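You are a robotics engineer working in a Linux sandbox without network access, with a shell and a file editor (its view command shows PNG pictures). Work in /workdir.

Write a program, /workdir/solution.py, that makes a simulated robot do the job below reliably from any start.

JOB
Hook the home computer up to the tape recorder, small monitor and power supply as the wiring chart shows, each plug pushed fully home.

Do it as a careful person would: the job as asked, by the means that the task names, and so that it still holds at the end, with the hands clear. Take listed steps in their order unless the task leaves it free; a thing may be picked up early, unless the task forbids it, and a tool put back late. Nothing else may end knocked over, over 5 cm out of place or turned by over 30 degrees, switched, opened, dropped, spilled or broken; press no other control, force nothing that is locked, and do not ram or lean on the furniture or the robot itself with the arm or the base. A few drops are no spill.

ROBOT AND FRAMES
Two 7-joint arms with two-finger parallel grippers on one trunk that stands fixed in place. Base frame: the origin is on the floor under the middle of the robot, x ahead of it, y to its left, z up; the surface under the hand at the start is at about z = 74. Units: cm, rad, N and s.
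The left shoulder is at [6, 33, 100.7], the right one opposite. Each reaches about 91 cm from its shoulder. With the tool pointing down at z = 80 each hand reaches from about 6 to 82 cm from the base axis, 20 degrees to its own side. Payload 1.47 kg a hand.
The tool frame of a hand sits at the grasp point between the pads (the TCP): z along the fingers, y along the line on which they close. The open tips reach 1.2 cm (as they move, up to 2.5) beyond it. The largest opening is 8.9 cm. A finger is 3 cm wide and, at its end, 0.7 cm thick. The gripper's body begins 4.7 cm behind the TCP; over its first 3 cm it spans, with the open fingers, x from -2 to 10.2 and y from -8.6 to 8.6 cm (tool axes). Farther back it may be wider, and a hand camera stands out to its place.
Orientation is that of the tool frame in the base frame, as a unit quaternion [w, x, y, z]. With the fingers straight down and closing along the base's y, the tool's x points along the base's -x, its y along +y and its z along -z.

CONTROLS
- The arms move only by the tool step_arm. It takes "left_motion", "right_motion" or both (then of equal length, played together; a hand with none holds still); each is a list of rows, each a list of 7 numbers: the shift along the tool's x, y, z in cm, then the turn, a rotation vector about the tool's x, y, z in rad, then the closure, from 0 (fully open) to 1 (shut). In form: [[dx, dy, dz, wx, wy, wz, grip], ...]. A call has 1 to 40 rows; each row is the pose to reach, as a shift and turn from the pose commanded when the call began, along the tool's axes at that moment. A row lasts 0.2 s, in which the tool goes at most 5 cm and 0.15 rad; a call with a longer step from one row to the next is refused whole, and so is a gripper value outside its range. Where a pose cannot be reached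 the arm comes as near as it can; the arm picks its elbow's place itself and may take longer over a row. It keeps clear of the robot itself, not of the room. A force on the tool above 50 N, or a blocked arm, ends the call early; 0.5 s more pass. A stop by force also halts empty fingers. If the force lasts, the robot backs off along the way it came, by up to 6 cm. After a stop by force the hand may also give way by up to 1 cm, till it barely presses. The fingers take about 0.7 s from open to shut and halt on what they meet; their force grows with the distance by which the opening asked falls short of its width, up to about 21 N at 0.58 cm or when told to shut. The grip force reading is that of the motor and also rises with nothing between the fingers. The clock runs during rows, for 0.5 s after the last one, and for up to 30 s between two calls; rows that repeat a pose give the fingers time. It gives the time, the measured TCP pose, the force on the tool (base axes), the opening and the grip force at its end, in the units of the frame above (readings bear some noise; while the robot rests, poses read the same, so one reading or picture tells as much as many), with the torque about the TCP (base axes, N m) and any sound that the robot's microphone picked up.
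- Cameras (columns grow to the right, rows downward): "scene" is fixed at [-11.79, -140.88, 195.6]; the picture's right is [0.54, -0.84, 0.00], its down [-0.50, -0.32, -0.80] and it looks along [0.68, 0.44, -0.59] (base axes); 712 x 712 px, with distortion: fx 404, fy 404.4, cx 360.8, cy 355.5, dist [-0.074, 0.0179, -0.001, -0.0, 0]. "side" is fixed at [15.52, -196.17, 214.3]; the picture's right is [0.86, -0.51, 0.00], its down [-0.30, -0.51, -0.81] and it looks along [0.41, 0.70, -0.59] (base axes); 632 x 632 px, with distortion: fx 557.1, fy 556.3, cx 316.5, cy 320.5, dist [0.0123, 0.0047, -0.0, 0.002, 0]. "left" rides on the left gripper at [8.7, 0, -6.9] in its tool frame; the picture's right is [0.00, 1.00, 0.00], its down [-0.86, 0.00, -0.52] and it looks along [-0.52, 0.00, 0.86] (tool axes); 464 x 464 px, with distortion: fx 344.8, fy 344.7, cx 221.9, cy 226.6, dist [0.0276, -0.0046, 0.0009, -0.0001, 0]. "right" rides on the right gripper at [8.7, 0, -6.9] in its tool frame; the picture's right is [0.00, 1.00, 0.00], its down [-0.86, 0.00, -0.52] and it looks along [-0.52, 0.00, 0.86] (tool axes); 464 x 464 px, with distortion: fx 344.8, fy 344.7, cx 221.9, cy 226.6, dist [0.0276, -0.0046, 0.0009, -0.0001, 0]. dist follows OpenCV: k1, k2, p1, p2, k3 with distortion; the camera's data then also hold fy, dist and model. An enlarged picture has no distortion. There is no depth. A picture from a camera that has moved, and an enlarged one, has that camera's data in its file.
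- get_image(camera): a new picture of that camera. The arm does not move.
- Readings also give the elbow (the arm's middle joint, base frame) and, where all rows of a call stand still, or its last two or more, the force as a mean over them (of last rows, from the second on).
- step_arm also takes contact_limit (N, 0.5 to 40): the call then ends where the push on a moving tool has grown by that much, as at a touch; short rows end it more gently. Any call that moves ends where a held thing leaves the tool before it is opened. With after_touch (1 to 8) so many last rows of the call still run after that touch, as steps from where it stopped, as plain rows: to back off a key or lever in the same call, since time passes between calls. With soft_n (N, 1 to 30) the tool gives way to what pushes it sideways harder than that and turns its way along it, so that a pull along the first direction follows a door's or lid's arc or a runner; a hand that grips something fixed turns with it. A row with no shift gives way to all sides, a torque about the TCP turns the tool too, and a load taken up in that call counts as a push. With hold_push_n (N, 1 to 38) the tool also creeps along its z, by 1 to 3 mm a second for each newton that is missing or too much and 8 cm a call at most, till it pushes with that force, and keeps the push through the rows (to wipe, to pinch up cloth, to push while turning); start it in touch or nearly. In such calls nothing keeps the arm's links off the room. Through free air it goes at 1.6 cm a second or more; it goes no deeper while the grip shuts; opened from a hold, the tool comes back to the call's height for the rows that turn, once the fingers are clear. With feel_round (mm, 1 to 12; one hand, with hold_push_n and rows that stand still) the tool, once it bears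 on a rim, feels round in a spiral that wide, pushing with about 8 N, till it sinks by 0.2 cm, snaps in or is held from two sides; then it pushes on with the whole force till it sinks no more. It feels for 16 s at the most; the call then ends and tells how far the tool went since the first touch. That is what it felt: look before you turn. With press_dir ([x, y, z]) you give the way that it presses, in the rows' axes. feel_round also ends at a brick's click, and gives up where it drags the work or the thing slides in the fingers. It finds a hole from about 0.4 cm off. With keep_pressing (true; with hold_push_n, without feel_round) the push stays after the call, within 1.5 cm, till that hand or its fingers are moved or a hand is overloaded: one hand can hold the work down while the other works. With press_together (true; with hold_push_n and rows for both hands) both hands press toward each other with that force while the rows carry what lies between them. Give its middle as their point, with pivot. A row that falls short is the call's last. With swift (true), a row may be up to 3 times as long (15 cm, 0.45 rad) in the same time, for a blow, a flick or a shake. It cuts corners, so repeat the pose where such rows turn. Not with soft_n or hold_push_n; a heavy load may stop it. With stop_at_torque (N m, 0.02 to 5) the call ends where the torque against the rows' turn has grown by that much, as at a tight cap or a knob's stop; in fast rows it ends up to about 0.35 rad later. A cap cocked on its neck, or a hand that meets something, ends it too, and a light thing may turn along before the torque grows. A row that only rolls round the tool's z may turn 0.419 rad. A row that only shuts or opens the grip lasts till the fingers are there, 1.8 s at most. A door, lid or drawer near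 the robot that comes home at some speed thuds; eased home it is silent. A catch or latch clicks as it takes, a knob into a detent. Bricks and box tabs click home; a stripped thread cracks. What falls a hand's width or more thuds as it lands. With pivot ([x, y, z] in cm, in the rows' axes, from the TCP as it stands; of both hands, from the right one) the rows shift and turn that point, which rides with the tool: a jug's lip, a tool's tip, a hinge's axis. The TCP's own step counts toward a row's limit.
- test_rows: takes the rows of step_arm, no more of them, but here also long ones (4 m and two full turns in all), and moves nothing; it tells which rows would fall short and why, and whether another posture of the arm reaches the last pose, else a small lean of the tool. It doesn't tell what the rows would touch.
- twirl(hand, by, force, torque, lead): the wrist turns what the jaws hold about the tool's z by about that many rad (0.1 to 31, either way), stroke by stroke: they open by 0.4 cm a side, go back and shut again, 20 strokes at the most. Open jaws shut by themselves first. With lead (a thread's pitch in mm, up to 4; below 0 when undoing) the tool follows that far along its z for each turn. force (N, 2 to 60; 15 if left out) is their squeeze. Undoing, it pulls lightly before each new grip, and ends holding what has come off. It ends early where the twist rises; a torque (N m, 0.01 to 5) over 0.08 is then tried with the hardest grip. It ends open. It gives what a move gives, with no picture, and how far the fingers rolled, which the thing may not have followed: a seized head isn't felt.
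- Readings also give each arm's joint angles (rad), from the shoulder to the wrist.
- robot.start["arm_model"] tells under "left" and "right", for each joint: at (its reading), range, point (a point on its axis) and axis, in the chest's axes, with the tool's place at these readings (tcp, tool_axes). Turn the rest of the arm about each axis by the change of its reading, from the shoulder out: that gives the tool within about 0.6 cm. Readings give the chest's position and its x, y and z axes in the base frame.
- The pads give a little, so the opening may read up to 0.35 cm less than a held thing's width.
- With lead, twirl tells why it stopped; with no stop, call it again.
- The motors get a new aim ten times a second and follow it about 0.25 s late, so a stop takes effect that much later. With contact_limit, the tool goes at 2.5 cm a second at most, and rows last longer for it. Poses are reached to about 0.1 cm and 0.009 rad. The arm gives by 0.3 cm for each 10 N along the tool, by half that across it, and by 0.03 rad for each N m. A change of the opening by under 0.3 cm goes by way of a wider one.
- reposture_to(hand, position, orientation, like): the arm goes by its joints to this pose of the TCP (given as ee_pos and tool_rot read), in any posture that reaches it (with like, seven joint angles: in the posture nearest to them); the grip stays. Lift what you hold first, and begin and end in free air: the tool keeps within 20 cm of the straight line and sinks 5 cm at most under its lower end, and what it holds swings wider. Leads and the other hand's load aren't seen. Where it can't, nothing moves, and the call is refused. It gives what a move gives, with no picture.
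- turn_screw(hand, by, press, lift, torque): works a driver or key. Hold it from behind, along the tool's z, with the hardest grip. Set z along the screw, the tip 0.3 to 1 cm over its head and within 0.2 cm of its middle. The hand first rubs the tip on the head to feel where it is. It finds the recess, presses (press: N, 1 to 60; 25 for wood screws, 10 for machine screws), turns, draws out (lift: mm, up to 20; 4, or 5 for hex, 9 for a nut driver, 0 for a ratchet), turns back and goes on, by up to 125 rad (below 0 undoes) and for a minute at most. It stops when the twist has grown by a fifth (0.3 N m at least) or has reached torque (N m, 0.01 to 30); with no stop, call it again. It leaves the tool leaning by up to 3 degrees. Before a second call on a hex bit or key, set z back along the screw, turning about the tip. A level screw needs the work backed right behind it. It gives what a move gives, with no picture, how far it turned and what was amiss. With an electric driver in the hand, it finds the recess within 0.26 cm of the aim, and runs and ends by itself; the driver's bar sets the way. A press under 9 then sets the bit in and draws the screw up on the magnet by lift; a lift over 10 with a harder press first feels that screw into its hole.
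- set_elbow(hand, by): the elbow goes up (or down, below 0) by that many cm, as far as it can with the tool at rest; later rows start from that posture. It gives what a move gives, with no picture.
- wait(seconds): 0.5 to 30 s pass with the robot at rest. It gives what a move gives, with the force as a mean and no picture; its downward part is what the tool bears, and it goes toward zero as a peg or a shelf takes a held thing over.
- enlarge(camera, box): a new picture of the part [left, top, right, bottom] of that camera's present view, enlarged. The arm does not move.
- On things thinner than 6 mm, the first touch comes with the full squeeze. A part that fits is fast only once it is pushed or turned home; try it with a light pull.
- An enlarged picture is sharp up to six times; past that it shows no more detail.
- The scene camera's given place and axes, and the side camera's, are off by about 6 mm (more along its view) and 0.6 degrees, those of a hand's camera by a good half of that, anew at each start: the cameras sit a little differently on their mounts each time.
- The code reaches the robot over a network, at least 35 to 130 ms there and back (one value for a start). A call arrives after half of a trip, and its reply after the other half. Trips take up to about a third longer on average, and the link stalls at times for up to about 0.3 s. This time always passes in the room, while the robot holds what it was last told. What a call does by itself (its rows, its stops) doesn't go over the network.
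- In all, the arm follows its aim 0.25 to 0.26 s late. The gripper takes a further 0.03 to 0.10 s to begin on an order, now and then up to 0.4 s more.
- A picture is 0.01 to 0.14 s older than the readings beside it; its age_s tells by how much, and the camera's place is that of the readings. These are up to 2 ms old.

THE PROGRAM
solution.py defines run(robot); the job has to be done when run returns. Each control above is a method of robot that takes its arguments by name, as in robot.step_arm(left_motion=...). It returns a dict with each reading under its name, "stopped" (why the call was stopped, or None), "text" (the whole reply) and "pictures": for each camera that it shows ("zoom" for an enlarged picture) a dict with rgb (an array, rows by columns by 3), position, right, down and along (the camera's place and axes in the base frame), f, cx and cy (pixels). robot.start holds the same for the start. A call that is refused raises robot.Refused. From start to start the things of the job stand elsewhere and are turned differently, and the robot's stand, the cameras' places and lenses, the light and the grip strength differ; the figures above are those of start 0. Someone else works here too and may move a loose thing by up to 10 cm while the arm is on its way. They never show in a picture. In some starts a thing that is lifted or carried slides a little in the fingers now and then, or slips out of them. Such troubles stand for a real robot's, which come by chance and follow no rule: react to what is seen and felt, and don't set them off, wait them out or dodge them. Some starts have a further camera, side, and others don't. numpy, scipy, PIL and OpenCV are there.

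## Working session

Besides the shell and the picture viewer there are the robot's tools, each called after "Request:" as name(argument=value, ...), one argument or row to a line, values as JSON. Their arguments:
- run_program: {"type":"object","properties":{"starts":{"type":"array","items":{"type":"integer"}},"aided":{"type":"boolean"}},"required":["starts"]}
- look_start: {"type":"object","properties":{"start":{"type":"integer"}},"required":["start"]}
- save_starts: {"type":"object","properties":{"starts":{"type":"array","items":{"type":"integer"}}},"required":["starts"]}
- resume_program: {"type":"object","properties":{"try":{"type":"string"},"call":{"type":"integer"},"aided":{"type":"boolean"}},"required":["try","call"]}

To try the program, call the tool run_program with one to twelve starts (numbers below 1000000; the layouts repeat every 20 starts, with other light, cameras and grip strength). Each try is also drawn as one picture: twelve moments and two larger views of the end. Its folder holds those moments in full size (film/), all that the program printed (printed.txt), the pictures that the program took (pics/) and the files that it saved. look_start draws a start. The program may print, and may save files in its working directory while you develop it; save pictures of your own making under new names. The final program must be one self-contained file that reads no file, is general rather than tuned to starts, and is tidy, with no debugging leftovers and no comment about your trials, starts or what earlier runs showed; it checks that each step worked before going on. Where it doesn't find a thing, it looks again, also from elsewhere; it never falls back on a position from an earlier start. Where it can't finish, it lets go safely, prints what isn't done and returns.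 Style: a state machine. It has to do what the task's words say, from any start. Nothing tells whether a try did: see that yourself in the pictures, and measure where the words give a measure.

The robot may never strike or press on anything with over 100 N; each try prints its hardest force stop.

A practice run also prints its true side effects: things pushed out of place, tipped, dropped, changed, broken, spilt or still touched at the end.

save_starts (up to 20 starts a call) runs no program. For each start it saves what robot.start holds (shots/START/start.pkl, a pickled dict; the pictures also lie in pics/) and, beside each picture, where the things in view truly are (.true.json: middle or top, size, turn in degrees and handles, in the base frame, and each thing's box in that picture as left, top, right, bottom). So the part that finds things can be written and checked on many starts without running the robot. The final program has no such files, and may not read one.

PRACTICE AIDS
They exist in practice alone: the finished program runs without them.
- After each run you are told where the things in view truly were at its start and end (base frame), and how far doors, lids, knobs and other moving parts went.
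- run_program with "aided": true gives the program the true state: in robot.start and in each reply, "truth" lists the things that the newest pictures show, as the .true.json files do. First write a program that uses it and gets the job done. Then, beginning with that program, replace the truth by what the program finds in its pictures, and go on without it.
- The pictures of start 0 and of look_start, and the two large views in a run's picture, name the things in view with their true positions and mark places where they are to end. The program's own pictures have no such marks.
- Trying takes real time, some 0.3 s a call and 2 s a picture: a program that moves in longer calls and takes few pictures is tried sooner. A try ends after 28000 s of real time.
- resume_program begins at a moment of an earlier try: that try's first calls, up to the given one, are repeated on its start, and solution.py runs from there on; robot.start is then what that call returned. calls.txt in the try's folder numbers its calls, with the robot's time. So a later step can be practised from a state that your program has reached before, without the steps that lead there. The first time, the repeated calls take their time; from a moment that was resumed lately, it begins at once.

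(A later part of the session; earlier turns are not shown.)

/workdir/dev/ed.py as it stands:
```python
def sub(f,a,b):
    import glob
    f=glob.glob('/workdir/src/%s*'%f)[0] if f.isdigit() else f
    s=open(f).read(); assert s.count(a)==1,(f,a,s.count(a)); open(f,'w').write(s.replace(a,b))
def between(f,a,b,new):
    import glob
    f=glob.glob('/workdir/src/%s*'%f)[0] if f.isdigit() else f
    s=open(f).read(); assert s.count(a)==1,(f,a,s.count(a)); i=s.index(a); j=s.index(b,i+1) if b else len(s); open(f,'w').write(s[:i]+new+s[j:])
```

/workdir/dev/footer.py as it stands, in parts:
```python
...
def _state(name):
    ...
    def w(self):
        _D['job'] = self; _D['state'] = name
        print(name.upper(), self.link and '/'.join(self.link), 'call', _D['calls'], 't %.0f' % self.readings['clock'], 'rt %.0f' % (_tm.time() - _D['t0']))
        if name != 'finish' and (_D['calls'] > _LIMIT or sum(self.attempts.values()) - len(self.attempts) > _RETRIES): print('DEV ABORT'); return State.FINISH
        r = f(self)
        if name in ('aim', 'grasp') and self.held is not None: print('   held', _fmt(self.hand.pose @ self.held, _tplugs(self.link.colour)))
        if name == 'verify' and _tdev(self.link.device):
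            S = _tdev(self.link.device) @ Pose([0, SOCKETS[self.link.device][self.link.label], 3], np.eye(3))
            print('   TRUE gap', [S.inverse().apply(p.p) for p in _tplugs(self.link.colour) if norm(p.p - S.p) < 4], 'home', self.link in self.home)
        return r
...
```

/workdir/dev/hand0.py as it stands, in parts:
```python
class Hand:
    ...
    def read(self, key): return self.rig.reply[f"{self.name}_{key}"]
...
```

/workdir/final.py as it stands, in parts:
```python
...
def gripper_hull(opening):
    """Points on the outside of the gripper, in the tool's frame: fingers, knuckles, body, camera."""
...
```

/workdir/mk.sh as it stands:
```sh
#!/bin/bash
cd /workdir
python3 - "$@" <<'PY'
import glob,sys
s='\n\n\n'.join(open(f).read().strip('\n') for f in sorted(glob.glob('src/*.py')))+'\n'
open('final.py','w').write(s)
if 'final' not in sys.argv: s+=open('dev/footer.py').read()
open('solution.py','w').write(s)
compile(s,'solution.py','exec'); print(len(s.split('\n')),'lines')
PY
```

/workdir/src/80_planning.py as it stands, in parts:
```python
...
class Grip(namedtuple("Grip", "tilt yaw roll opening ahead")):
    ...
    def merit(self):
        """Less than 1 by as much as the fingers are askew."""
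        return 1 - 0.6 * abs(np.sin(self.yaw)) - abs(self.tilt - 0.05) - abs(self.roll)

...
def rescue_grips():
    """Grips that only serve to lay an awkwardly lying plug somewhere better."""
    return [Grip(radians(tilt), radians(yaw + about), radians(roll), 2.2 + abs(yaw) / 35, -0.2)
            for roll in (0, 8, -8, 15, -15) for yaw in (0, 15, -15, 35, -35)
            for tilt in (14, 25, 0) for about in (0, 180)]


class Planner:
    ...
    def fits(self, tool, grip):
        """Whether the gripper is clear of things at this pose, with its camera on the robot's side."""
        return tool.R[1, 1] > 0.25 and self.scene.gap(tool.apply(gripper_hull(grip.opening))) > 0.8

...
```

View /workdir/view/a.png

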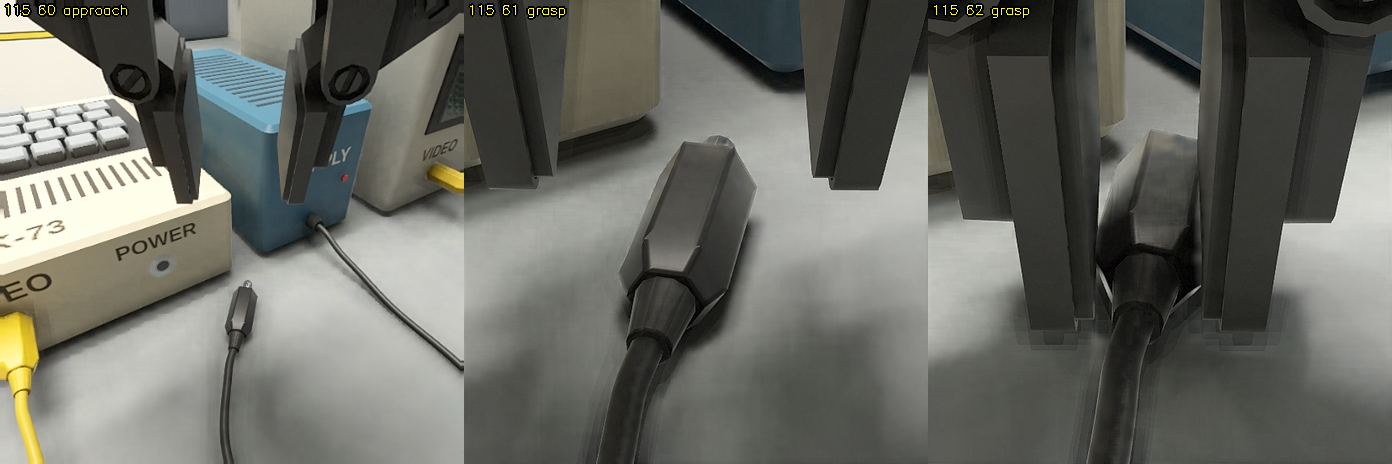

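```bash
cd /workdir && export OMP_NUM_THREADS=1 OPENBLAS_NUM_THREADS=1; python3 - <<'E'
exec(open('dev/ed.py').read())
sub('80','''2.2 + abs(yaw) / 35, -0.2)''','''2.2 + abs(yaw) / 35, ahead)''')
sub('80','''for tilt in (14, 25, 0) for about in (0, 180)]''','''for tilt, ahead in ((14, -0.2), (25, -0.2), (0, -0.2), (14, 0.7)) for about in (0, 180)]''')
sub('80','abs(self.tilt - 0.05) - abs(self.roll)','abs(self.tilt - 0.05) - abs(self.roll) - 0.1 * self.ahead')
sub('80','gripper_hull(grip.opening))) > 0.8','gripper_hull(grip.opening))) > 0.6')
E
./mk.sh
```

```text
1643 lines
```

Request:
run_program(
  starts=[104,107,108,112,103,105,106,109,110,111,113,114],
  aided=true,
)

```text
start 104: the program ran to its end; ended at 478 s after 293 calls; force stops 0; side effects: none; picture: runs/011_start104/film.png
truly, at the start (base frame, cm): white lead middle [38.1, 18.8, 74.3]; white plug middle [46.4, 24.5, 74.6], turned -92.0 degrees; white plug middle [46.0, 12.5, 74.6], turned -92.0 degrees; red lead middle [45.4, 33.3, 74.3]; red plug middle [55.9, 44.1, 74.6], turned -95.0 degrees; red plug middle [53.8, 20.7, 74.6], turned -95.0 degrees; yellow lead middle [39.9, -0.9, 74.3]; yellow plug middle [54.1, 12.6, 74.6], turned -108.0 degrees; yellow plug middle [44.8, -16.9, 74.6], turned -108.0 degrees; black lead middle [47.4, -8.0, 74.4]; black plug middle [51.4, 0.5, 74.6], turned -90.0 degrees; small monitor middle [68.6, -28.2, 84.5], turned -91.0 degrees; power supply middle [70.5, -11.5, 78.5], turned -90.0 degrees; tape recorder middle [69.3, 34.5, 77.3], turned -90.0 degrees; home computer middle [69.0, 10.2, 77.5], turned -92.0 degrees
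truly, at the end (base frame, cm): white lead middle [49.4, 26.3, 76.0]; white plug middle [57.3, 31.5, 77.0], turned -90.0 degrees; white plug middle [57.9, 21.1, 77.0], turned -92.0 degrees; red lead middle [48.1, 26.1, 75.4]; red plug middle [57.3, 37.5, 77.0], turned -90.0 degrees; red plug middle [57.7, 14.1, 77.0], turned -92.0 degrees; yellow lead middle [47.0, -8.8, 75.2]; yellow plug middle [57.3, 7.1, 77.0], turned -92.0 degrees; yellow plug middle [57.0, -21.8, 76.9], turned -91.0 degrees; black lead middle [49.5, -7.1, 75.1]; black plug middle [57.0, 0.2, 77.0], turned -92.0 degrees; tape recorder middle [69.3, 34.5, 77.3], turned -90.0 degrees; power supply middle [70.5, -11.5, 78.5], turned -90.0 degrees; home computer middle [69.0, 10.2, 77.5], turned -92.0 degrees; small monitor middle [68.6, -28.2, 84.5], turned -91.0 degrees
home 7 attempts 11 calls 293

start 107: the program ran to its end; ended at 418 s after 250 calls; force stops 0; side effects: none; picture: runs/011_start107/film.png
truly, at the start (base frame, cm): white lead middle [33.1, 17.5, 74.4]; white plug middle [40.5, 24.3, 74.6], turned -85.0 degrees; white plug middle [41.8, 12.3, 74.6], turned -84.0 degrees; red lead middle [31.5, 28.5, 74.3]; red plug middle [41.8, 39.6, 74.6], turned -94.0 degrees; red plug middle [40.2, 16.1, 74.6], turned -93.0 degrees; yellow lead middle [23.7, -7.9, 74.3]; yellow plug middle [32.0, 8.4, 74.6], turned -84.0 degrees; yellow plug middle [35.0, -22.4, 74.6], turned -84.0 degrees; black lead middle [34.8, -8.3, 74.4]; black plug middle [38.7, 0.1, 74.6], turned -90.0 degrees; tape recorder middle [59.3, 34.5, 77.3], turned -90.0 degrees; power supply middle [57.9, -11.8, 78.5], turned -90.0 degrees; small monitor middle [57.7, -29.7, 84.5],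 turned -96.0 degrees; home computer middle [59.7, 9.7, 77.5], turned -90.0 degrees
truly, at the end (base frame, cm): white lead middle [39.7, 25.7, 76.1]; white plug middle [47.4, 31.5, 77.0], turned -90.0 degrees; white plug middle [48.3, 20.1, 77.0], turned -90.0 degrees; red lead middle [38.7, 25.3, 75.4]; red plug middle [47.4, 37.5, 77.0], turned -90.0 degrees; red plug middle [48.3, 13.1, 77.0], turned -90.0 degrees; yellow lead middle [36.9, -7.3, 75.4]; yellow plug middle [48.1, 6.1, 77.0], turned -90.0 degrees; yellow plug middle [46.7, -22.2, 77.0], turned -96.0 degrees; black lead middle [38.5, -7.5, 74.9]; black plug middle [48.1, -0.9, 76.9], turned -89.0 degrees; power supply middle [57.9, -11.8, 78.5], turned -90.0 degrees; tape recorder middle [59.3, 34.5, 77.3], turned -90.0 degrees; small monitor middle [57.7, -29.7, 84.5], turned -96.0 degrees; home computer middle [59.7, 9.6, 77.5], turned -90.0 degrees
home 7 attempts 8 calls 250

start 108: the program ran to its end; ended at 447 s after 274 calls; force stops 0; side effects: none; picture: runs/011_start108/film.png
truly, at the start (base frame, cm): white lead middle [32.5, 25.6, 74.3]; white plug middle [38.3, 33.9, 74.6], turned -71.0 degrees; white plug middle [42.1, 22.6, 74.6], turned -71.0 degrees; red lead middle [29.7, 25.1, 74.3]; red plug middle [37.1, 38.2, 74.6], turned -80.0 degrees; red plug middle [41.1, 15.1, 74.6], turned -80.0 degrees; yellow lead middle [24.4, -1.2, 74.3]; yellow plug middle [38.2, 10.9, 74.6], turned -106.0 degrees; yellow plug middle [29.5, -18.8, 74.6], turned -106.0 degrees; black lead middle [35.0, -7.2, 74.4]; black plug middle [39.4, 1.1, 74.6], turned -93.0 degrees; power supply middle [57.9, -12.0, 78.5], turned -93.0 degrees; small monitor middle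 [58.5, -28.8, 84.5], turned -89.0 degrees; home computer middle [59.5, 10.0, 77.5], turned -90.0 degrees; tape recorder middle [59.3, 34.5, 77.3], turned -90.0 degrees
truly, at the end (base frame, cm): white lead middle [39.6, 25.7, 76.1]; white plug middle [47.3, 31.5, 77.0], turned -90.0 degrees; white plug middle [48.2, 20.3, 77.0], turned -90.0 degrees; red lead middle [38.6, 25.4, 75.4]; red plug middle [47.3, 37.5, 77.0], turned -90.0 degrees; red plug middle [48.2, 13.3, 77.0], turned -90.0 degrees; yellow lead middle [37.3, -7.9, 75.5]; yellow plug middle [48.1, 6.3, 77.0], turned -90.0 degrees; yellow plug middle [46.6, -22.7, 77.0], turned -90.0 degrees; black lead middle [38.5, -7.2, 74.9]; black plug middle [48.1, -0.7, 77.0], turned -90.0 degrees; power supply middle [57.9, -12.0, 78.5], turned -93.0 degrees; tape recorder middle [59.3, 34.5, 77.3], turned -90.0 degrees; home computer middle [59.7, 9.9, 77.5], turned -90.0 degrees; small monitor middle [58.5, -28.8, 84.5], turned -89.0 degrees
home 7 attempts 7 calls 274

start 112: the program ran to its end; ended at 444 s after 267 calls; force stops 0; side effects: none; picture: runs/011_start112/film.png
truly, at the start (base frame, cm): white lead middle [33.5, 25.9, 74.3]; white plug middle [41.3, 32.3, 74.6], turned -87.0 degrees; white plug middle [41.9, 20.3, 74.6], turned -87.0 degrees; red lead middle [28.9, 33.1, 74.3]; red plug middle [42.6, 39.3, 74.6], turned -116.0 degrees; red plug middle [32.3, 18.3, 74.6], turned -116.0 degrees; yellow lead middle [31.3, -7.3, 74.3]; yellow plug middle [43.3, 6.5, 74.6], turned -99.0 degrees; yellow plug middle [38.7, -24.2, 74.6], turned -99.0 degrees; black lead middle [37.4, -8.0, 74.4]; black plug middle [41.4, 0.5, 74.6], turned -90.0 degrees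; tape recorder middle [59.0, 33.8, 77.3], turned -89.0 degrees; power supply middle [60.5, -11.5, 78.5], turned -90.0 degrees; small monitor middle [55.1, -27.6, 84.5], turned -90.0 degrees; home computer middle [59.8, 10.0, 77.5], turned -90.0 degrees
truly, at the end (base frame, cm): white lead middle [39.5, 25.3, 76.0]; white plug middle [47.1, 30.6, 77.0], turned -89.0 degrees; white plug middle [48.3, 20.5, 77.0], turned -90.0 degrees; red lead middle [38.3, 24.9, 75.4]; red plug middle [47.1, 36.6, 77.0], turned -89.0 degrees; red plug middle [48.3, 13.5, 77.0], turned -90.0 degrees; yellow lead middle [35.4, -6.8, 75.2]; yellow plug middle [48.1, 6.5, 77.0], turned -90.0 degrees; yellow plug middle [43.4, -21.4, 76.9], turned -90.0 degrees; black lead middle [40.0, -7.5, 75.0]; black plug middle [48.1, -0.5, 77.0], turned -90.0 degrees; tape recorder middle [59.0, 33.8, 77.3], turned -89.0 degrees; small monitor middle [55.1, -27.6, 84.5], turned -90.0 degrees; power supply middle [60.5, -11.5, 78.5], turned -90.0 degrees; home computer middle [59.8, 10.0, 77.5], turned -90.0 degrees
home 7 attempts 10 calls 267

start 103: the program ran to its end; ended at 467 s after 266 calls; force stops 0; side effects: none; picture: runs/011_start103/film.png
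truly, at the start (base frame, cm): white lead middle [52.1, 24.9, 74.3]; white plug middle [58.8, 32.4, 74.6], turned -78.0 degrees; white plug middle [61.3, 20.6, 74.6], turned -78.0 degrees; red lead middle [41.9, 21.4, 74.2]; red plug middle [47.9, 35.3, 74.6], turned -74.0 degrees; red plug middle [54.3, 12.6, 74.6], turned -74.0 degrees; yellow lead middle [46.5, -9.5, 74.3]; yellow plug middle [53.5, 7.4, 74.6], turned -80.0 degrees; yellow plug middle [58.9, -23.1, 74.6], turned -80.0 degrees; black lead middle [57.4, -8.0, 74.4]; black plug middle [61.4, 0.5, 74.6], turned -90.0 degrees; power supply middle [80.5, -11.5, 78.5], turned -90.0 degrees; small monitor middle [78.8, -28.5, 84.5], turned -90.0 degrees; tape recorder middle [77.6, 34.6, 77.3], turned -89.0 degrees
truly, at the end (base frame, cm): white lead middle [58.9, 25.5, 75.9]; white plug middle [65.7, 31.4, 77.0], turned -89.0 degrees; white plug middle [68.2, 20.5, 77.0], turned -92.0 degrees; red lead middle [57.5, 25.3, 75.4]; red plug middle [65.6, 37.4, 77.0], turned -89.0 degrees; red plug middle [67.9, 13.5, 77.0], turned -92.0 degrees; yellow lead middle [57.1, -7.6, 75.4]; yellow plug middle [67.5, 6.5, 77.0], turned -92.0 degrees; yellow plug middle [67.1, -22.3, 77.0], turned -90.0 degrees; black lead middle [59.6, -7.6, 74.9]; black plug middle [67.2, -0.5, 77.0], turned -92.0 degrees; tape recorder middle [77.6, 34.6, 77.3], turned -89.0 degrees; power supply middle [80.5, -11.5, 78.5], turned -90.0 degrees; home computer middle [79.2, 9.6, 77.5], turned -92.0 degrees; small monitor middle [78.8, -28.5, 84.5], turned -90.0 degrees
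home 7 attempts 9 calls 266

start 105: the program ran to its end; ended at 466 s after 273 calls; force stops 0; side effects: none; picture: runs/011_start105/film.png
truly, at the start (base frame, cm): white lead middle [49.3, 30.8, 74.3]; white plug middle [58.4, 35.0, 74.6], turned -102.0 degrees; white plug middle [56.0, 23.3, 74.6], turned -102.0 degrees; red lead middle [44.8, 31.8, 74.3]; red plug middle [57.7, 39.6, 74.6], turned -109.0 degrees; red plug middle [49.9, 17.4, 74.6], turned -109.0 degrees; yellow lead middle [43.9, -8.6, 74.3]; yellow plug middle [49.3, 8.9, 74.6], turned -75.0 degrees; yellow plug middle [57.4, -21.0, 74.6], turned -75.0 degrees; black lead middle [54.2, -6.8, 74.4]; black plug middle [58.5, 1.5, 74.6], turned -93.0 degrees; power supply middle [77.1, -11.4, 78.5], turned -93.0 degrees; small monitor middle [78.8, -28.5, 84.5], turned -90.0 degrees
truly, at the end (base frame, cm): white lead middle [59.4, 25.4, 76.0]; white plug middle [66.8, 30.9, 77.0], turned -90.0 degrees; white plug middle [68.3, 20.5, 77.0], turned -90.0 degrees; red lead middle [58.2, 25.2, 75.4]; red plug middle [66.8, 36.9, 77.0], turned -91.0 degrees; red plug middle [68.3, 13.5, 77.0], turned -90.0 degrees; yellow lead middle [57.4, -7.6, 75.3]; yellow plug middle [68.1, 6.5, 77.0], turned -89.0 degrees; yellow plug middle [67.1, -22.3, 77.0], turned -90.0 degrees; black lead middle [58.1, -6.7, 74.9]; black plug middle [68.1, -0.5, 76.9], turned -90.0 degrees; power supply middle [77.1, -11.4, 78.5], turned -93.0 degrees; tape recorder middle [78.7, 33.8, 77.3], turned -90.0 degrees; small monitor middle [78.8, -28.5, 84.5], turned -90.0 degrees; home computer middle [79.8, 10.0, 77.5], turned -90.0 degrees
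home 7 attempts 9 calls 273

start 106: the program ran to its end; ended at 450 s after 250 calls; force stops 0; side effects: none; picture: runs/011_start106/film.png
truly, at the start (base frame, cm): white lead middle [49.0, 28.5, 74.3]; white plug middle [57.1, 35.2, 74.6], turned -90.0 degrees; white plug middle [57.2, 23.2, 74.6], turned -90.0 degrees; red lead middle [40.7, 22.6, 74.1]; red plug middle [49.6, 34.8, 74.6], turned -87.0 degrees; red plug middle [50.8, 11.3, 74.6], turned -87.0 degrees; yellow lead middle [48.2, -6.8, 74.3]; yellow plug middle [59.5, 7.7, 74.6], turned -95.0 degrees; yellow plug middle [56.5, -23.2, 74.6], turned -95.0 degrees; black lead middle [57.4, -8.0, 74.4]; black plug middle [61.4, 0.5, 74.6], turned -90.0 degrees; small monitor middle [78.8, -28.5, 84.5], turned -90.0 degrees; power supply middle [80.5, -11.5, 78.5], turned -90.0 degrees
truly, at the end (base frame, cm): white lead middle [58.8, 25.3, 76.1]; white plug middle [67.3, 31.5, 77.0], turned -90.0 degrees; white plug middle [66.5, 20.4, 77.0], turned -87.0 degrees; red lead middle [57.9, 25.6, 75.4]; red plug middle [67.3, 37.5, 77.0], turned -90.0 degrees; red plug middle [66.8, 13.4, 77.0], turned -87.0 degrees; yellow lead middle [56.6, -8.0, 75.2]; yellow plug middle [67.0, 6.4, 77.0], turned -88.0 degrees; yellow plug middle [67.1, -22.3, 76.9], turned -90.0 degrees; black lead middle [59.6, -7.9, 74.9]; black plug middle [67.2, -0.6, 76.9], turned -87.0 degrees; tape recorder middle [79.3, 34.5, 77.3], turned -90.0 degrees; power supply middle [80.5, -11.5, 78.5], turned -90.0 degrees; home computer middle [78.5, 10.4, 77.5], turned -87.0 degrees; small monitor middle [78.8, -28.5, 84.5], turned -90.0 degrees
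home 7 attempts 10 calls 250

start 109: the program ran to its end; ended at 430 s after 254 calls; force stops 0; side effects: none; picture: runs/011_start109/film.png
truly, at the start (base frame, cm): white lead middle [50.6, 26.8, 74.3]; white plug middle [58.6, 32.9, 74.6], turned -89.0 degrees; white plug middle [58.8, 20.9, 74.6], turned -89.0 degrees; red lead middle [44.9, 22.1, 74.3]; red plug middle [49.5, 36.4, 74.6], turned -69.0 degrees; red plug middle [58.0, 14.5, 74.6], turned -69.0 degrees; yellow lead middle [46.9, -10.7, 74.3]; yellow plug middle [55.8, 5.3, 74.6], turned -87.0 degrees; yellow plug middle [57.7, -25.6, 74.6], turned -87.0 degrees; black lead middle [54.7, -8.6, 74.4]; black plug middle [58.5, 0.0, 74.6], turned -89.0 degrees; power supply middle [77.9, -11.6, 78.5], turned -89.0 degrees; small monitor middle [76.0, -30.1, 84.5], turned -99.0 degrees; tape recorder middle [78.5, 33.9, 77.3], turned -89.0 degrees; home computer middle [79.8, 10.0, 77.5], turned -90.0 degrees
truly, at the end (base frame, cm): white lead middle [59.3, 25.3, 76.1]; white plug middle [66.6, 30.8, 77.0], turned -89.0 degrees; white plug middle [68.3, 20.5, 77.0], turned -90.0 degrees; red lead middle [58.1, 24.9, 75.4]; red plug middle [66.5, 36.8, 77.0], turned -90.0 degrees; red plug middle [68.3, 13.5, 77.0], turned -90.0 degrees; yellow lead middle [56.3, -6.8, 75.2]; yellow plug middle [68.1, 6.5, 77.0], turned -91.0 degrees; yellow plug middle [65.4, -22.0, 77.0], turned -99.0 degrees; black lead middle [58.5, -7.1, 75.0]; black plug middle [68.1, -0.5, 77.0], turned -90.0 degrees; power supply middle [77.9, -11.6, 78.5], turned -89.0 degrees; tape recorder middle [78.5, 33.9, 77.3], turned -89.0 degrees; small monitor middle [76.0, -30.1, 84.5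], turned -99.0 degrees; home computer middle [79.8, 10.0, 77.5], turned -90.0 degrees
home 7 attempts 9 calls 254

start 110: the program ran to its end; ended at 545 s after 303 calls; force stops 0; side effects: none; picture: runs/011_start110/film.png
truly, at the start (base frame, cm): white lead middle [50.5, 31.9, 74.4]; white plug middle [60.1, 35.0, 74.6], turned -106.0 degrees; white plug middle [56.7, 24.5, 74.6], turned -104.0 degrees; red lead middle [51.4, 28.0, 74.4]; red plug middle [57.4, 41.4, 74.6], turned -81.0 degrees; red plug middle [63.7, 18.8, 74.6], turned -78.0 degrees; yellow lead middle [42.5, -6.6, 74.2]; yellow plug middle [49.7, 10.2, 74.6], turned -81.0 degrees; yellow plug middle [54.7, -20.4, 74.6], turned -81.0 degrees; black lead middle [56.6, -8.3, 74.4]; black plug middle [60.5, 0.3, 74.6], turned -89.0 degrees; small monitor middle [77.4, -28.5, 84.5], turned -94.0 degrees; power supply middle [79.8, -11.4, 78.5], turned -89.0 degrees
truly, at the end (base frame, cm): white lead middle [59.7, 25.9, 76.0]; white plug middle [67.3, 31.5, 77.0], turned -90.0 degrees; white plug middle [68.3, 20.5, 77.0], turned -91.0 degrees; red lead middle [62.1, 24.6, 76.4]; red plug middle [67.3, 37.5, 77.0], turned -89.0 degrees; red plug middle [68.3, 13.5, 77.0], turned -90.0 degrees; yellow lead middle [56.6, -7.1, 75.1]; yellow plug middle [68.1, 6.5, 76.9], turned -91.0 degrees; yellow plug middle [66.1, -21.6, 77.0], turned -93.0 degrees; black lead middle [59.6, -7.6, 74.9]; black plug middle [68.1, -0.5, 76.9], turned -89.0 degrees; power supply middle [79.8, -11.4, 78.5], turned -89.0 degrees; tape recorder middle [79.3, 34.5, 77.3], turned -90.0 degrees; small monitor middle [77.4, -28.5, 84.5], turned -94.0 degrees; home computer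 middle [79.8, 10.0, 77.5], turned -90.0 degrees
home 7 attempts 11 calls 303

start 111: the program ran to its end; ended at 421 s after 252 calls; force stops 0; side effects: none; picture: runs/011_start111/film.png
truly, at the start (base frame, cm): white lead middle [50.3, 28.5, 74.3]; white plug middle [57.0, 36.1, 74.6], turned -78.0 degrees; white plug middle [59.5, 24.4, 74.6], turned -78.0 degrees; red lead middle [45.3, 26.8, 74.3]; red plug middle [50.2, 41.1, 74.6], turned -70.0 degrees; red plug middle [58.3, 19.1, 74.6], turned -70.0 degrees; yellow lead middle [44.4, -4.9, 74.3]; yellow plug middle [54.7, 10.3, 74.6], turned -92.0 degrees; yellow plug middle [53.9, -20.7, 74.6], turned -92.0 degrees; black lead middle [57.4, -8.0, 74.4]; black plug middle [61.4, 0.5, 74.6], turned -90.0 degrees; small monitor middle [74.7, -28.4, 84.5], turned -92.0 degrees; tape recorder middle [79.3, 34.5, 77.3], turned -90.0 degrees; power supply middle [80.5, -11.5, 78.5], turned -90.0 degrees
truly, at the end (base frame, cm): white lead middle [59.7, 25.8, 76.1]; white plug middle [67.3, 31.5, 77.0], turned -91.0 degrees; white plug middle [68.3, 20.5, 77.0], turned -90.0 degrees; red lead middle [58.6, 25.4, 75.4]; red plug middle [67.3, 37.5, 77.0], turned -90.0 degrees; red plug middle [68.3, 13.5, 77.0], turned -90.0 degrees; yellow lead middle [55.3, -6.7, 75.1]; yellow plug middle [68.1, 6.5, 76.9], turned -90.0 degrees; yellow plug middle [63.2, -21.8, 76.9], turned -93.0 degrees; black lead middle [60.0, -7.3, 75.0]; black plug middle [68.1, -0.5, 76.9], turned -91.0 degrees; small monitor middle [74.7, -28.4, 84.5], turned -92.0 degrees; tape recorder middle [79.3, 34.5, 77.3], turned -90.0 degrees; power supply middle [80.5, -11.5, 78.5], turned -90.0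 degrees; home computer middle [79.8, 10.0, 77.5], turned -90.0 degrees
home 7 attempts 10 calls 252

start 113: the program ran to its end; ended at 442 s after 260 calls; force stops 0; side effects: none; picture: runs/011_start113/film.png
truly, at the start (base frame, cm): white lead middle [39.7, 36.7, 74.4]; white plug middle [49.9, 38.9, 74.6], turned -110.0 degrees; white plug middle [44.7, 28.6, 74.6], turned -110.0 degrees; red lead middle [38.3, 31.0, 74.5]; red plug middle [46.0, 45.1, 74.6], turned -74.0 degrees; red plug middle [49.0, 21.1, 74.6], turned -78.0 degrees; yellow lead middle [32.9, 2.4, 74.2]; yellow plug middle [41.8, 18.4, 74.6], turned -87.0 degrees; yellow plug middle [43.6, -12.6, 74.6], turned -87.0 degrees; black lead middle [47.4, -3.0, 74.4]; black plug middle [51.4, 5.5, 74.6], turned -90.0 degrees; small monitor middle [65.9, -24.4, 84.5], turned -98.0 degrees; power supply middle [70.5, -6.5, 78.5], turned -90.0 degrees; home computer middle [69.4, 14.5, 77.5], turned -89.0 degrees
truly, at the end (base frame, cm): white lead middle [49.5, 30.5, 76.0]; white plug middle [57.3, 36.5, 77.0], turned -90.0 degrees; white plug middle [57.8, 24.7, 77.0], turned -89.0 degrees; red lead middle [48.6, 30.0, 75.3]; red plug middle [57.3, 42.5, 77.0], turned -90.0 degrees; red plug middle [57.9, 17.7, 77.0], turned -89.0 degrees; yellow lead middle [45.7, -2.2, 75.1]; yellow plug middle [57.9, 10.7, 77.0], turned -89.0 degrees; yellow plug middle [55.1, -16.7, 76.9], turned -97.0 degrees; black lead middle [49.9, -3.0, 75.0]; black plug middle [58.0, 3.7, 77.0], turned -90.0 degrees; tape recorder middle [69.3, 39.5, 77.3], turned -90.0 degrees; power supply middle [70.5, -6.5, 78.5], turned -90.0 degrees; small monitor middle [65.9, -24.4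, 84.5], turned -98.0 degrees; home computer middle [69.5, 14.4, 77.5], turned -89.0 degrees
home 7 attempts 9 calls 260

start 114: the program ran to its end; ended at 412 s after 255 calls; force stops 0; side effects: none; picture: runs/011_start114/film.png
truly, at the start (base frame, cm): white lead middle [35.4, 24.3, 74.6]; white plug middle [40.6, 32.6, 74.7], turned -71.0 degrees; white plug middle [45.3, 22.3, 74.6], turned -66.0 degrees; red lead middle [37.7, 28.0, 74.3]; red plug middle [47.7, 39.3, 74.6], turned -92.0 degrees; red plug middle [46.7, 15.9, 74.6], turned -91.0 degrees; yellow lead middle [31.8, -14.4, 74.3]; yellow plug middle [35.7, 3.5, 74.6], turned -70.0 degrees; yellow plug middle [46.4, -25.6, 74.6], turned -70.0 degrees; black lead middle [42.4, -8.0, 74.4]; black plug middle [46.4, 0.5, 74.6], turned -90.0 degrees; tape recorder middle [63.2, 33.6, 77.3], turned -90.0 degrees; home computer middle [62.7, 9.2, 77.5], turned -91.0 degrees; small monitor middle [63.0, -28.3, 84.5], turned -90.0 degrees; power supply middle [65.5, -11.5, 78.5], turned -90.0 degrees
truly, at the end (base frame, cm): white lead middle [43.6, 25.4, 76.0]; white plug middle [52.0, 30.4, 77.0], turned -90.0 degrees; white plug middle [51.6, 20.0, 77.0], turned -91.0 degrees; red lead middle [42.3, 24.9, 75.4]; red plug middle [52.0, 36.4, 77.0], turned -89.0 degrees; red plug middle [51.4, 13.0, 77.0], turned -91.0 degrees; yellow lead middle [40.6, -8.0, 75.2]; yellow plug middle [51.0, 6.0, 77.0], turned -92.0 degrees; yellow plug middle [51.1, -22.2, 76.9], turned -90.0 degrees; black lead middle [44.1, -8.1, 75.0]; black plug middle [50.9, -1.0, 77.0], turned -91.0 degrees; tape recorder middle [63.9, 33.4, 77.3], turned -90.0 degrees; power supply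 middle [65.5, -11.5, 78.5], turned -90.0 degrees; home computer middle [62.8, 9.2, 77.5], turned -91.0 degrees; small monitor middle [63.0, -28.3, 84.5], turned -90.0 degrees
home 7 attempts 8 calls 255
```

```bash
cd /workdir && cp final.py final_v011.py; python3 dev/seq.py '011*' | cut -c1-200; grep -h 'TRUE gap' runs/011*/log.txt | sed 's/   TRUE gap //g; s/array//g' | awk '{print $1,$NF}' | sort | uniq -c; python3 dev/gg.py '011*'
```

```text
011_start103 ST.+
  whi/com/EAR@49:S.agciPrvOK.+
  red/com/MIC@118:a.agciPrvOK.
  yel/com/VID@156:a(ref).agciPrvOK.++F.Z All plugs are home. END calls 266 rt 973
011_start104 ST.+(resc)
  red/rec/MIC@47:agL.agciPrvOK.+
  yel/mon/VID@120:a.agciPrvOK.
  red/com/MIC@152:agciPrvRrvOK.
  whi/com/EAR@203:a.S.agciPrvOK.+F.Z All plugs are home. END calls 293 rt 985
011_start105 ST.++++++
  bla/com/POW@208:a(ref).ag(hold5.3/0.22)L.agciPrvOK.F.Z All plugs are home. END calls 273 rt 1002
011_start106 ST.+
  whi/com/EAR@45:a.agciPrvOK.+
  red/com/MIC@105:a.agciPrvOK.++
  bla/com/POW@198:a(ref).agciPrvOK.F.Z All plugs are home. END calls 250 rt 991
011_start107 ST.++++
  whi/com/EAR@139:a.agciPrvOK.++F.Z All plugs are home. END calls 250 rt 875
011_start108 ST.+++++++F.Z All plugs are home. END calls 274 rt 951
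011_start109 ST.+++
  red/com/MIC@108:a.agciPrvOK.+
  yel/mon/VID@174:a.agciPrvOK.+F.Z All plugs are home. END calls 254 rt 915
011_start110 ST.+++
  whi/com/EAR@112:S.agciPrvRrvOK.++
  bla/com/POW@228:a(ref).agL.ag(hold6.2/0.29)L.agciPrvOK.F.Z All plugs are home. END calls 303 rt 1161
011_start111 ST.++
  yel/com/VID@75:a(noroute).agciPrvOK.+
  whi/com/EAR@139:a.agciPrvOK.+
  bla/com/POW@202:a(ref).agciPrvOK.F.Z All plugs are home. END calls 252 rt 902
011_start112 ST.++
  red/com/MIC@76:a.agciPrvOK.+++
  bla/com/POW@196:agciP(drop)rv.agciPrvOK.F.Z All plugs are home. END calls 267 rt 984
011_start113 ST.+
  red/rec/MIC@48:a.agciPrvOK.++++
  bla/com/POW@209:a(ref).agciPrvOK.F.Z All plugs are home. END calls 260 rt 939
011_start114 ST.+++++
  yel/mon/VID@171:a.agciPrvOK.+F.Z All plugs are home. END calls 255 rt 897
     17 [([ True
      4 [([-0. True
      2 [([-0.01, True
      2 [([-0.02, True
      1 [([-0.03, True
      1 [([-0.04, True
     36 [([-0.05, True
      1 [([-0.07, True
      1 [([-0.09, True
      1 [([-0.21, True
      1 [([-0.55, False
      1 [([-0.58, False
      1 [([-2.1 False
      1 [([0. True
      2 [([0.01, True
      1 [([0.02, True
      5 [([0.05, True
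      2 [([0.06, True
      1 [([0.09, True
      1 [([0.11, True
      1 [([0.15, True
      1 [([0.16, True
      1 [([0.18, True
      2 [([0.2, True
103 t3:0.00/2/1.44 t3:0.05/1/1.43 t3:0.01/0/1.46 t18:0.02/0/1.45 t18:0.01/3/1.42 t21:0.04/-1/1.42 t3:0.02/-0/1.44
104 t3:0.32/6/1.44 t0:0.29/0/1.44 t3:0.06/0/1.42 t3:0.01/1/1.44 t21:0.02/3/1.43 t3:0.00/0/1.46 t3:0.05/0/1.44 t3:0.02/0/1.47
105 t3:0.01/0/1.44 t3:0.04/1/1.46 t3:0.01/-0/1.43 t10:0.18/5/1.38 t18:0.02/0/1.44 t21:0.03/-0/1.43 t3:0.38/5/1.44 t3:0.36/6/1.41
106 t3:0.01/-0/1.43 t3:0.01/-0/1.42 t3:0.02/2/1.45 t18:0.03/0/1.42 t3:0.08/-0/1.44 t21:0.03/0/1.42 t3:0.01/1/1.44
107 t3:0.01/-0/1.44 t3:0.03/1/1.44 t3:0.04/1/1.43 t21:0.02/1/1.45 t3:0.03/0/1.44 t3:0.02/-0/1.42 t10:0.17/5/1.40
108 t3:0.03/0/1.45 t3:0.04/1/1.41 t3:0.01/-0/1.43 t3:0.02/3/1.46 t3:0.00/-1/1.42 t21:0.04/0/1.45 t3:0.03/0/1.45
109 t3:0.02/0/1.44 t3:0.05/0/1.46 t3:0.01/1/1.46 t10:0.05/1/1.45 t18:0.01/-0/1.45 t21:0.04/0/1.44 t3:0.00/3/1.43
110 t3:0.02/1/1.45 t3:0.03/0/1.44 t18:0.19/3/1.39 t3:0.22/6/1.43 t18:0.04/-0/1.47 t21:0.02/1/1.44 t10:0.34/3/1.31 t3:0.33/5/1.44 t3:0.02/3/1.44
111 t3:0.02/-0/1.40 t3:0.05/-0/1.46 t18:0.02/3/1.45 t10:0.26/6/1.37 t3:0.03/1/1.44 t21:0.01/2/1.45 t10:0.29/4/1.37
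112 t3:0.01/-0/1.43 t3:0.03/-0/1.42 t3:0.00/0/1.41 t3:0.01/-0/1.43 t3:0.03/-0/1.46 t21:0.03/1/1.42 t10:0.24/4/1.39lostDROP t3:0.03/0/1.45
113 t3:0.03/0/1.44 t3:0.02/0/1.46 t3:0.03/3/1.45 t3:0.06/-0/1.45 t3:0.20/7/1.46 t21:0.08/0/1.46 t3:0.02/3/1.44
114 t3:0.04/0/1.47 t3:0.02/1/1.47 t3:0.01/-0/1.43 t3:0.03/3/1.43 t3:0.03/4/1.44 t21:0.04/1/1.42 t3:0.02/0/1.45
```

View /workdir/runs/011_start110/film.png

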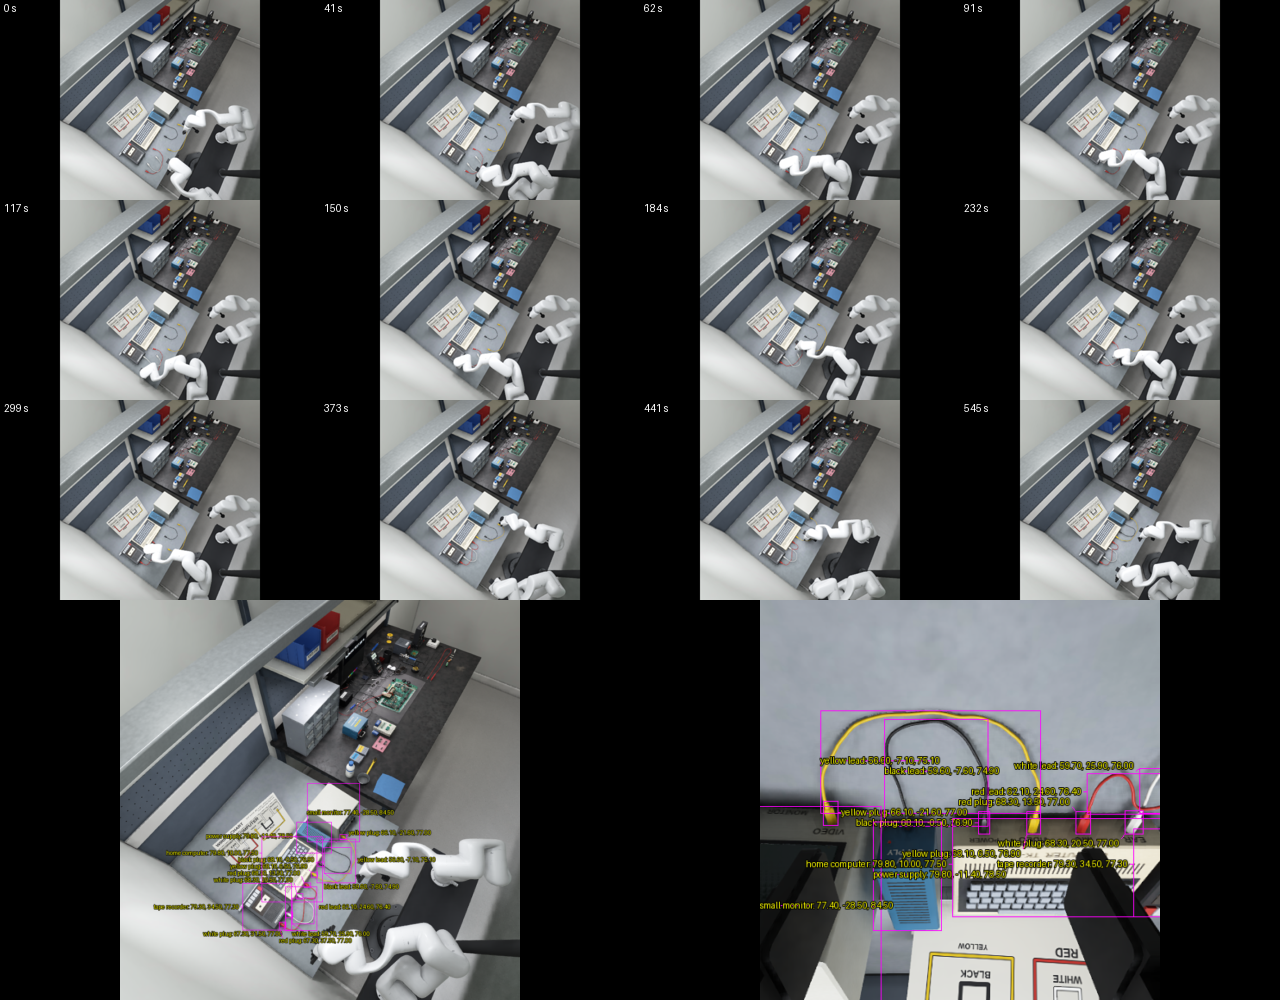

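```bash
cd /workdir && grep -B6 'TRUE gap \[array(\[-0.21' runs/011*/log.txt | cut -c1-190 | grep -v plugs; grep -A17 '^PUSH red/com' runs/011_start104/log.txt | cut -c1-120; grep -A17 '^PUSH white/com' runs/011_start110/log.txt | cut -c1-120;  grep -m1 -A24 '^AIM black' runs/011_start112/log.txt | cut -c1-170
```

```text
runs/011_start106/log.txt-   v060   track ['[68.34  9.99 74.  ] 2.5 (err [0.08 0.12 0.  ] -0.5)']
runs/011_start106/log.txt-   v061   refit 0.8s [68.58 -0.52 77.  ] 2.6 (err [-0.02  0.01  0.05] -0.4 tp 2) m 0.44 shift [-0.02 -0.01  0.  ] pitch 0.0 roll -4
runs/011_start106/log.txt-   seated [-0.22 -0.01  0.  ]
runs/011_start106/log.txt-The black plug is in the computer's POWER socket.
runs/011_start106/log.txt:   TRUE gap [array([-0.21,  0.11, -0.05])] home True
PUSH red/computer/MIC call 166 t 297 rt 628
   #167 step l 4 p [55.18 14.24 78.93] F [ 0.1  0.5 -0.5] w 1.46/28  
   #168 step l 3 p [55.39 14.28 78.92] F [ 0.9 -0.4 -0.2] w 1.46/28  
   #169 step l 3 p [55.58 14.23 78.9 ] F [-3.1  0.5 -0.5] w 1.46/28  
   #170 step l 3 p [55.61 14.21 78.91] F [-7.3  1.2  1.1] w 1.46/28  
   #171 step l 1 p [55.06 14.29 79.  ] F [ 0.7 -0.7  0.3] w 1.46/28  
   #172 step l 2 p [55.18 14.24 79.13] F [-0.3  0.4  0.1] w 1.46/28  
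   #173 step l 3 p [55.32 14.15 79.13] F [ 0.3 -0.3 -1.1] w 1.46/28  
   #174 step l 3 p [55.55 14.21 79.18] F [-3.4 -0.3  0.9] w 1.46/28  
   #175 step l 3 p [55.56 14.2  79.14] F [-8.9  0.7  3.9] w 1.46/28  
   #176 step l 1 p [55.   14.2  79.11] F [-0.1 -0.7  0.1] w 1.46/28  
   #177 step l 2 p [55.15 14.22 78.76] F [ 0.4  0.  -1.1] w 1.46/28  
   #178 step l 3 p [55.42 14.23 78.71] F [-0.5 -0.4 -0.9] w 1.46/28  
   #179 step l 3 p [55.65 14.19 78.7 ] F [ 0.   0.1 -0.7] w 1.46/28  
   #180 step l 3 p [55.85 14.18 78.6 ] F [-2.3  1.2 -4.1] w 1.46/28  
   #181 step l 3 p [55.94 14.18 78.61] F [-5.9  1.3 -2.4] w 1.46/28  
   #182 step l 3 p [56.16 14.17 78.62] F [-5.   0.8 -2.9] w 1.46/28  
   #183 step l 3 p [56.25 14.16 78.62] F [-9.7  0.3  1.8] w 1.46/28  
PUSH white/computer/EAR call 132 t 243 rt 562
   #133 step l 4 p [65.93 20.51 79.05] F [-2.  -1.1 -1.8] w 1.43/28  
   #134 step l 3 p [65.95 20.52 79.06] F [-9.1 -0.7  2.6] w 1.43/28  
   #135 step l 1 p [65.36 20.54 79.05] F [-0.4  0.1 -0.3] w 1.43/28  
   #136 step l 3 p [65.91 20.49 79.21] F [-0.4  0.6 -0.6] w 1.43/28  
   #137 step l 3 p [65.93 20.49 79.22] F [-6.4  0.9  2.6] w 1.43/28  
   #138 step l 3 p [66.   20.53 79.15] F [-11.2  -0.2   2. ] w 1.43/28  
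   #139 step l 1 p [65.47 20.55 79.03] F [ 0.6  0.1 -0.8] w 1.43/27  
   #140 step l 3 p [65.96 20.62 78.73] F [-0.7  0.7  0.3] w 1.43/28  
   #141 step l 2 p [65.96 20.5  78.8 ] F [ 0.6 -0.4 -0.3] w 1.43/28  
   #142 step l 3 p [66.08 20.5  78.73] F [-1.9  1.3 -0.6] w 1.43/28  
   #143 step l 3 p [66.27 20.51 78.63] F [-3.4  0.5 -3.5] w 1.43/28  
   #144 step l 3 p [66.4  20.53 78.61] F [-5.   2.4 -5.5] w 1.43/28  
   #145 step l 3 p [66.68 20.52 78.65] F [-8.4  2.  -4.6] w 1.43/28  
   #146 step l 3 p [66.71 20.53 78.65] F [-14.8   0.4  -0.7] w 1.43/28  
   #147 step l 3 p [66.8  20.52 78.63] F [-18.4   1.9   0.6] w 1.43/28  
RELEASE white/computer/EAR call 147 t 262 rt 622
   #148 step l 2 p [66.81 20.53 78.64] F [ 0.3  0.5 -0.1] w 1.43/28  
AIM black/computer/POWER call 209 t 364 rt 800
   v058   ring [49.52 -0.51 77.  ] [-0.07  0.09  0.  ] true err [-0.03 -0.01  0.  ]
   refit 0.6s [47.01 -0.67 76.26] -0.4 (err [-0.09  0.03  0.06] -0.4) m 0.40 shift [-0.08  0.01 -0.  ] pitch -1.0 roll -14
   held [47.01 -0.67 76.26] -0.4 (err [-0.09  0.03  0.06] -0.4)
PUSH black/computer/POWER call 210 t 364 rt 803
   #211 step r 4 p [45.97 -0.58 79.26] F [0.  0.1 0.2] w 0.00/23  
   #212 step r 2 p [45.99 -0.55 79.25] F [0.8 0.  0.1] w 0.00/22 stopped in row 2 (right hand): the held thing left the tool 
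   #213 step r 3 p [46.2  -0.58 79.25] F [0.1 0.2 0.7] w 0.00/22  
RELEASE black/computer/POWER call 213 t 369 rt 810
   #214 step r 2 p [46.2  -0.59 79.25] F [ 0.7  1.2 -0.4] w 0.00/22  
   #215 step r 4 p [46.2  -0.59 79.25] F [-0.3  0.1 -1. ] w 2.47/0  
   #216 step r 6 p [45.57 -0.63 84.27] F [ 0.4  0.7 -0.2] w 2.47/0  
VERIFY black/computer/POWER call 216 t 373 rt 814
   v059   track ['[49.63 10.   74.  ] 0.1 (err [0.08 0.   0.  ] 0.1)']
   plugs 0.8s black [47.54 -1.66 74.6 ] -15.7 (err [0.08 0.05 0.  ] 0.3) q1.50; [43.59 -0.59 74.6 ] 167.0 (err [-4.01 -0.01  0.  ] -177.0) q0.79
   v060   refit 0.9s [49.2 -0.7 77. ] 0.4 (err [1.41 1.43 2.4 ] 16.4) m 0.09 shift [-0.26 -0.2   0.  ] pitch 0.0 roll 0
   refit 0.7s [48.25 -0.49 76.99] 0.3 (err [0.44 1.37 2.39] 16.3) m 0.12 shift [-0.41  0.01 -0.01] pitch -0.1 roll -20
   seated None
   ring [49.52 -0.52 77.  ] [-0.14 -0.02  0.  ] true err [-0.03 -0.02  0.  ]
   #219 step r 5 p [42.53 -0.69 89.95] F [-0.4 -0.6 -0.8] w 2.47/0  
   v061   track ['[49.62  9.95 74.  ] -0.3 (err [ 0.07 -0.05  0.  ] -0.3)']
   plugs 1.0s black [47.41 -1.68 74.6 ] -16.3 (err [-0.03 -0.    0.  ] -0.3) q1.90
   TRUE gap [array([-2.1 , -1.19, -2.4 ])] home False
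CHOOSE black/computer/POWER call 220 t 378 rt 829
   plan 1.0s ('right', array([3., 0., 0.]), (2.5, 0.35), 10, True)
```

```bash
cd /workdir && export OMP_NUM_THREADS=1 OPENBLAS_NUM_THREADS=1; grep -A16 '^GRASP red/com' runs/011_start104/log.txt | cut -c1-170; grep -A24 '^PUSH red/com' runs/011_start104/log.txt | tail -7 | cut -c1-120;  grep -A17 '^GRASP white/com' runs/011_start110/log.txt | cut -c1-170
```

```text
GRASP red/computer/MIC call 157 t 277 rt 580
   #158 step l 4 p [53.18 20.77 78.94] F [-0.9  0.1 -0.5] w 2.49/0  
   v044   refit 0.2s [55.27 20.8  74.6 ] 0.1 (err [-0.03 -0.    0.  ] 0.1) m 0.43 shift [0.08 0.02 0.  ] pitch 0.0 roll 0
   #160 step l 6 p [53.3  20.81 76.58] F [ 0.1 -0.2  0. ] w 2.49/0  
   #161 step l 4 p [53.29 20.8  76.58] F [-0.9  1.1  0.3] w 1.46/28  
   v045   refit 2.2s [55.33 20.85 74.61] 0.8 (err [0.03 0.02 0.01] -0.2) m 0.45 shift [0.06 0.04 0.01] pitch 0.7 roll 1
   held [55.29 20.85 74.67] 0.8 (err [-0.01  0.02  0.07] -0.2)
CARRY red/computer/MIC call 162 t 286 rt 596
   #163 step l 13 p [51.54 14.3  81.45] F [ 0.3 -0.7  0.7] w 1.46/28  
   v046   track ['[58.88 10.63 74.  ] -1.7 (err [0.12 0.08 0.  ] 0.3)']
   #165 step l 7 p [54.09 14.22 78.18] F [-0.8 -0.7 -0.2] w 1.46/28  
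AIM red/computer/MIC call 165 t 297 rt 625
   v047   ring [58.91 14.12 77.  ] [-0.07 -0.    0.  ] true err [0.03 0.07 0.  ]
   refit 0.6s [56.15 14.17 76.25] -2.3 (err [ 0.03  0.01 -0.22] -0.3 tp 8) m 0.30 shift [ 0.07 -0.01  0.  ] pitch 0.2 roll 7
   held [56.15 14.17 76.25] -2.3 (err [ 0.03  0.01 -0.22] -0.3 tp 8)
PUSH red/computer/MIC call 166 t 297 rt 628
   #167 step l 4 p [55.18 14.24 78.93] F [ 0.1  0.5 -0.5] w 1.46/28  
   #184 step l 3 p [56.3  14.17 78.62] F [-15.9   1.7   2.7] w 1.46/28  
   #185 step l 3 p [56.39 14.18 78.62] F [-18.8   1.5   3.7] w 1.46/28  
RELEASE red/computer/MIC call 185 t 320 rt 675
   #186 step l 2 p [56.4  14.17 78.62] F [ 0.1  0.4 -0.5] w 1.46/28  
   #187 step l 4 p [56.39 14.18 78.62] F [-0.2  0.8 -0.1] w 2.47/0  
   #188 step l 6 p [55.83 14.26 83.6 ] F [-0.2  0.1  0. ] w 2.47/0  
VERIFY red/computer/MIC call 188 t 324 rt 681
GRASP white/computer/EAR call 122 t 223 rt 503
   #123 step l 4 p [56.13 21.54 79.16] F [ 0.6 -0.4 -0.2] w 2.46/0  
   v036   refit 0.3s [57.67 20.4  74.6 ] -35.3 (err [-0.   -0.01  0.  ] -0.3) m 0.38 shift [-0.06  0.02  0.  ] pitch 0.0 roll 0
   #125 step l 6 p [56.1  21.6  76.85] F [-0.2  0.3  0.8] w 2.49/1 stopped in row 6 (left hand): the force on the tool changed by as much as was asked 
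   #126 step l 2 p [56.11 21.62 76.8 ] F [-1.   0.5  6. ] w 2.49/1  
   #127 step l 4 p [56.1  21.41 76.8 ] F [-3.  -2.5  5.8] w 1.43/27  
   v037   refit 1.4s [57.7  20.27 74.61] -36.1 (err [-0.12  0.02 -0.26] -0.1 tp 4) m 0.27 shift [0.09 0.02 0.  ] pitch -3.5 roll -7
   held [57.66 20.3  74.65] -36.1 (err [-0.16  0.02 -0.22] -0.1 tp 4)
CARRY white/computer/EAR call 128 t 233 rt 525
   #129 step l 13 p [62.44 20.46 81.5 ] F [-0.3  0.4 -0.3] w 1.43/28  
   v038   track ['[69.78  9.83 74.  ] -0.2 (err [ 0.23 -0.17  0.  ] -0.2)']
   #131 step l 7 p [64.92 20.36 78.29] F [0.2 0.4 0.2] w 1.43/28  
AIM white/computer/EAR call 131 t 243 rt 559
   v039   ring [69.71 20.49 77.  ] [-0.1   0.16  0.  ] true err [ 0.16 -0.01  0.  ]
   refit 0.8s [66.96 20.34 76.27] -0.2 (err [-0.15  0.06 -0.17] 0.8 tp 8) m 0.31 shift [-0.01 -0.02 -0.  ] pitch 0.3 roll -6
   held [66.96 20.34 76.28] -0.2 (err [-0.15  0.06 -0.17] 0.8 tp 8)
PUSH white/computer/EAR call 132 t 243 rt 562
   #133 step l 4 p [65.93 20.51 79.05] F [-2.  -1.1 -1.8] w 1.43/28  
```

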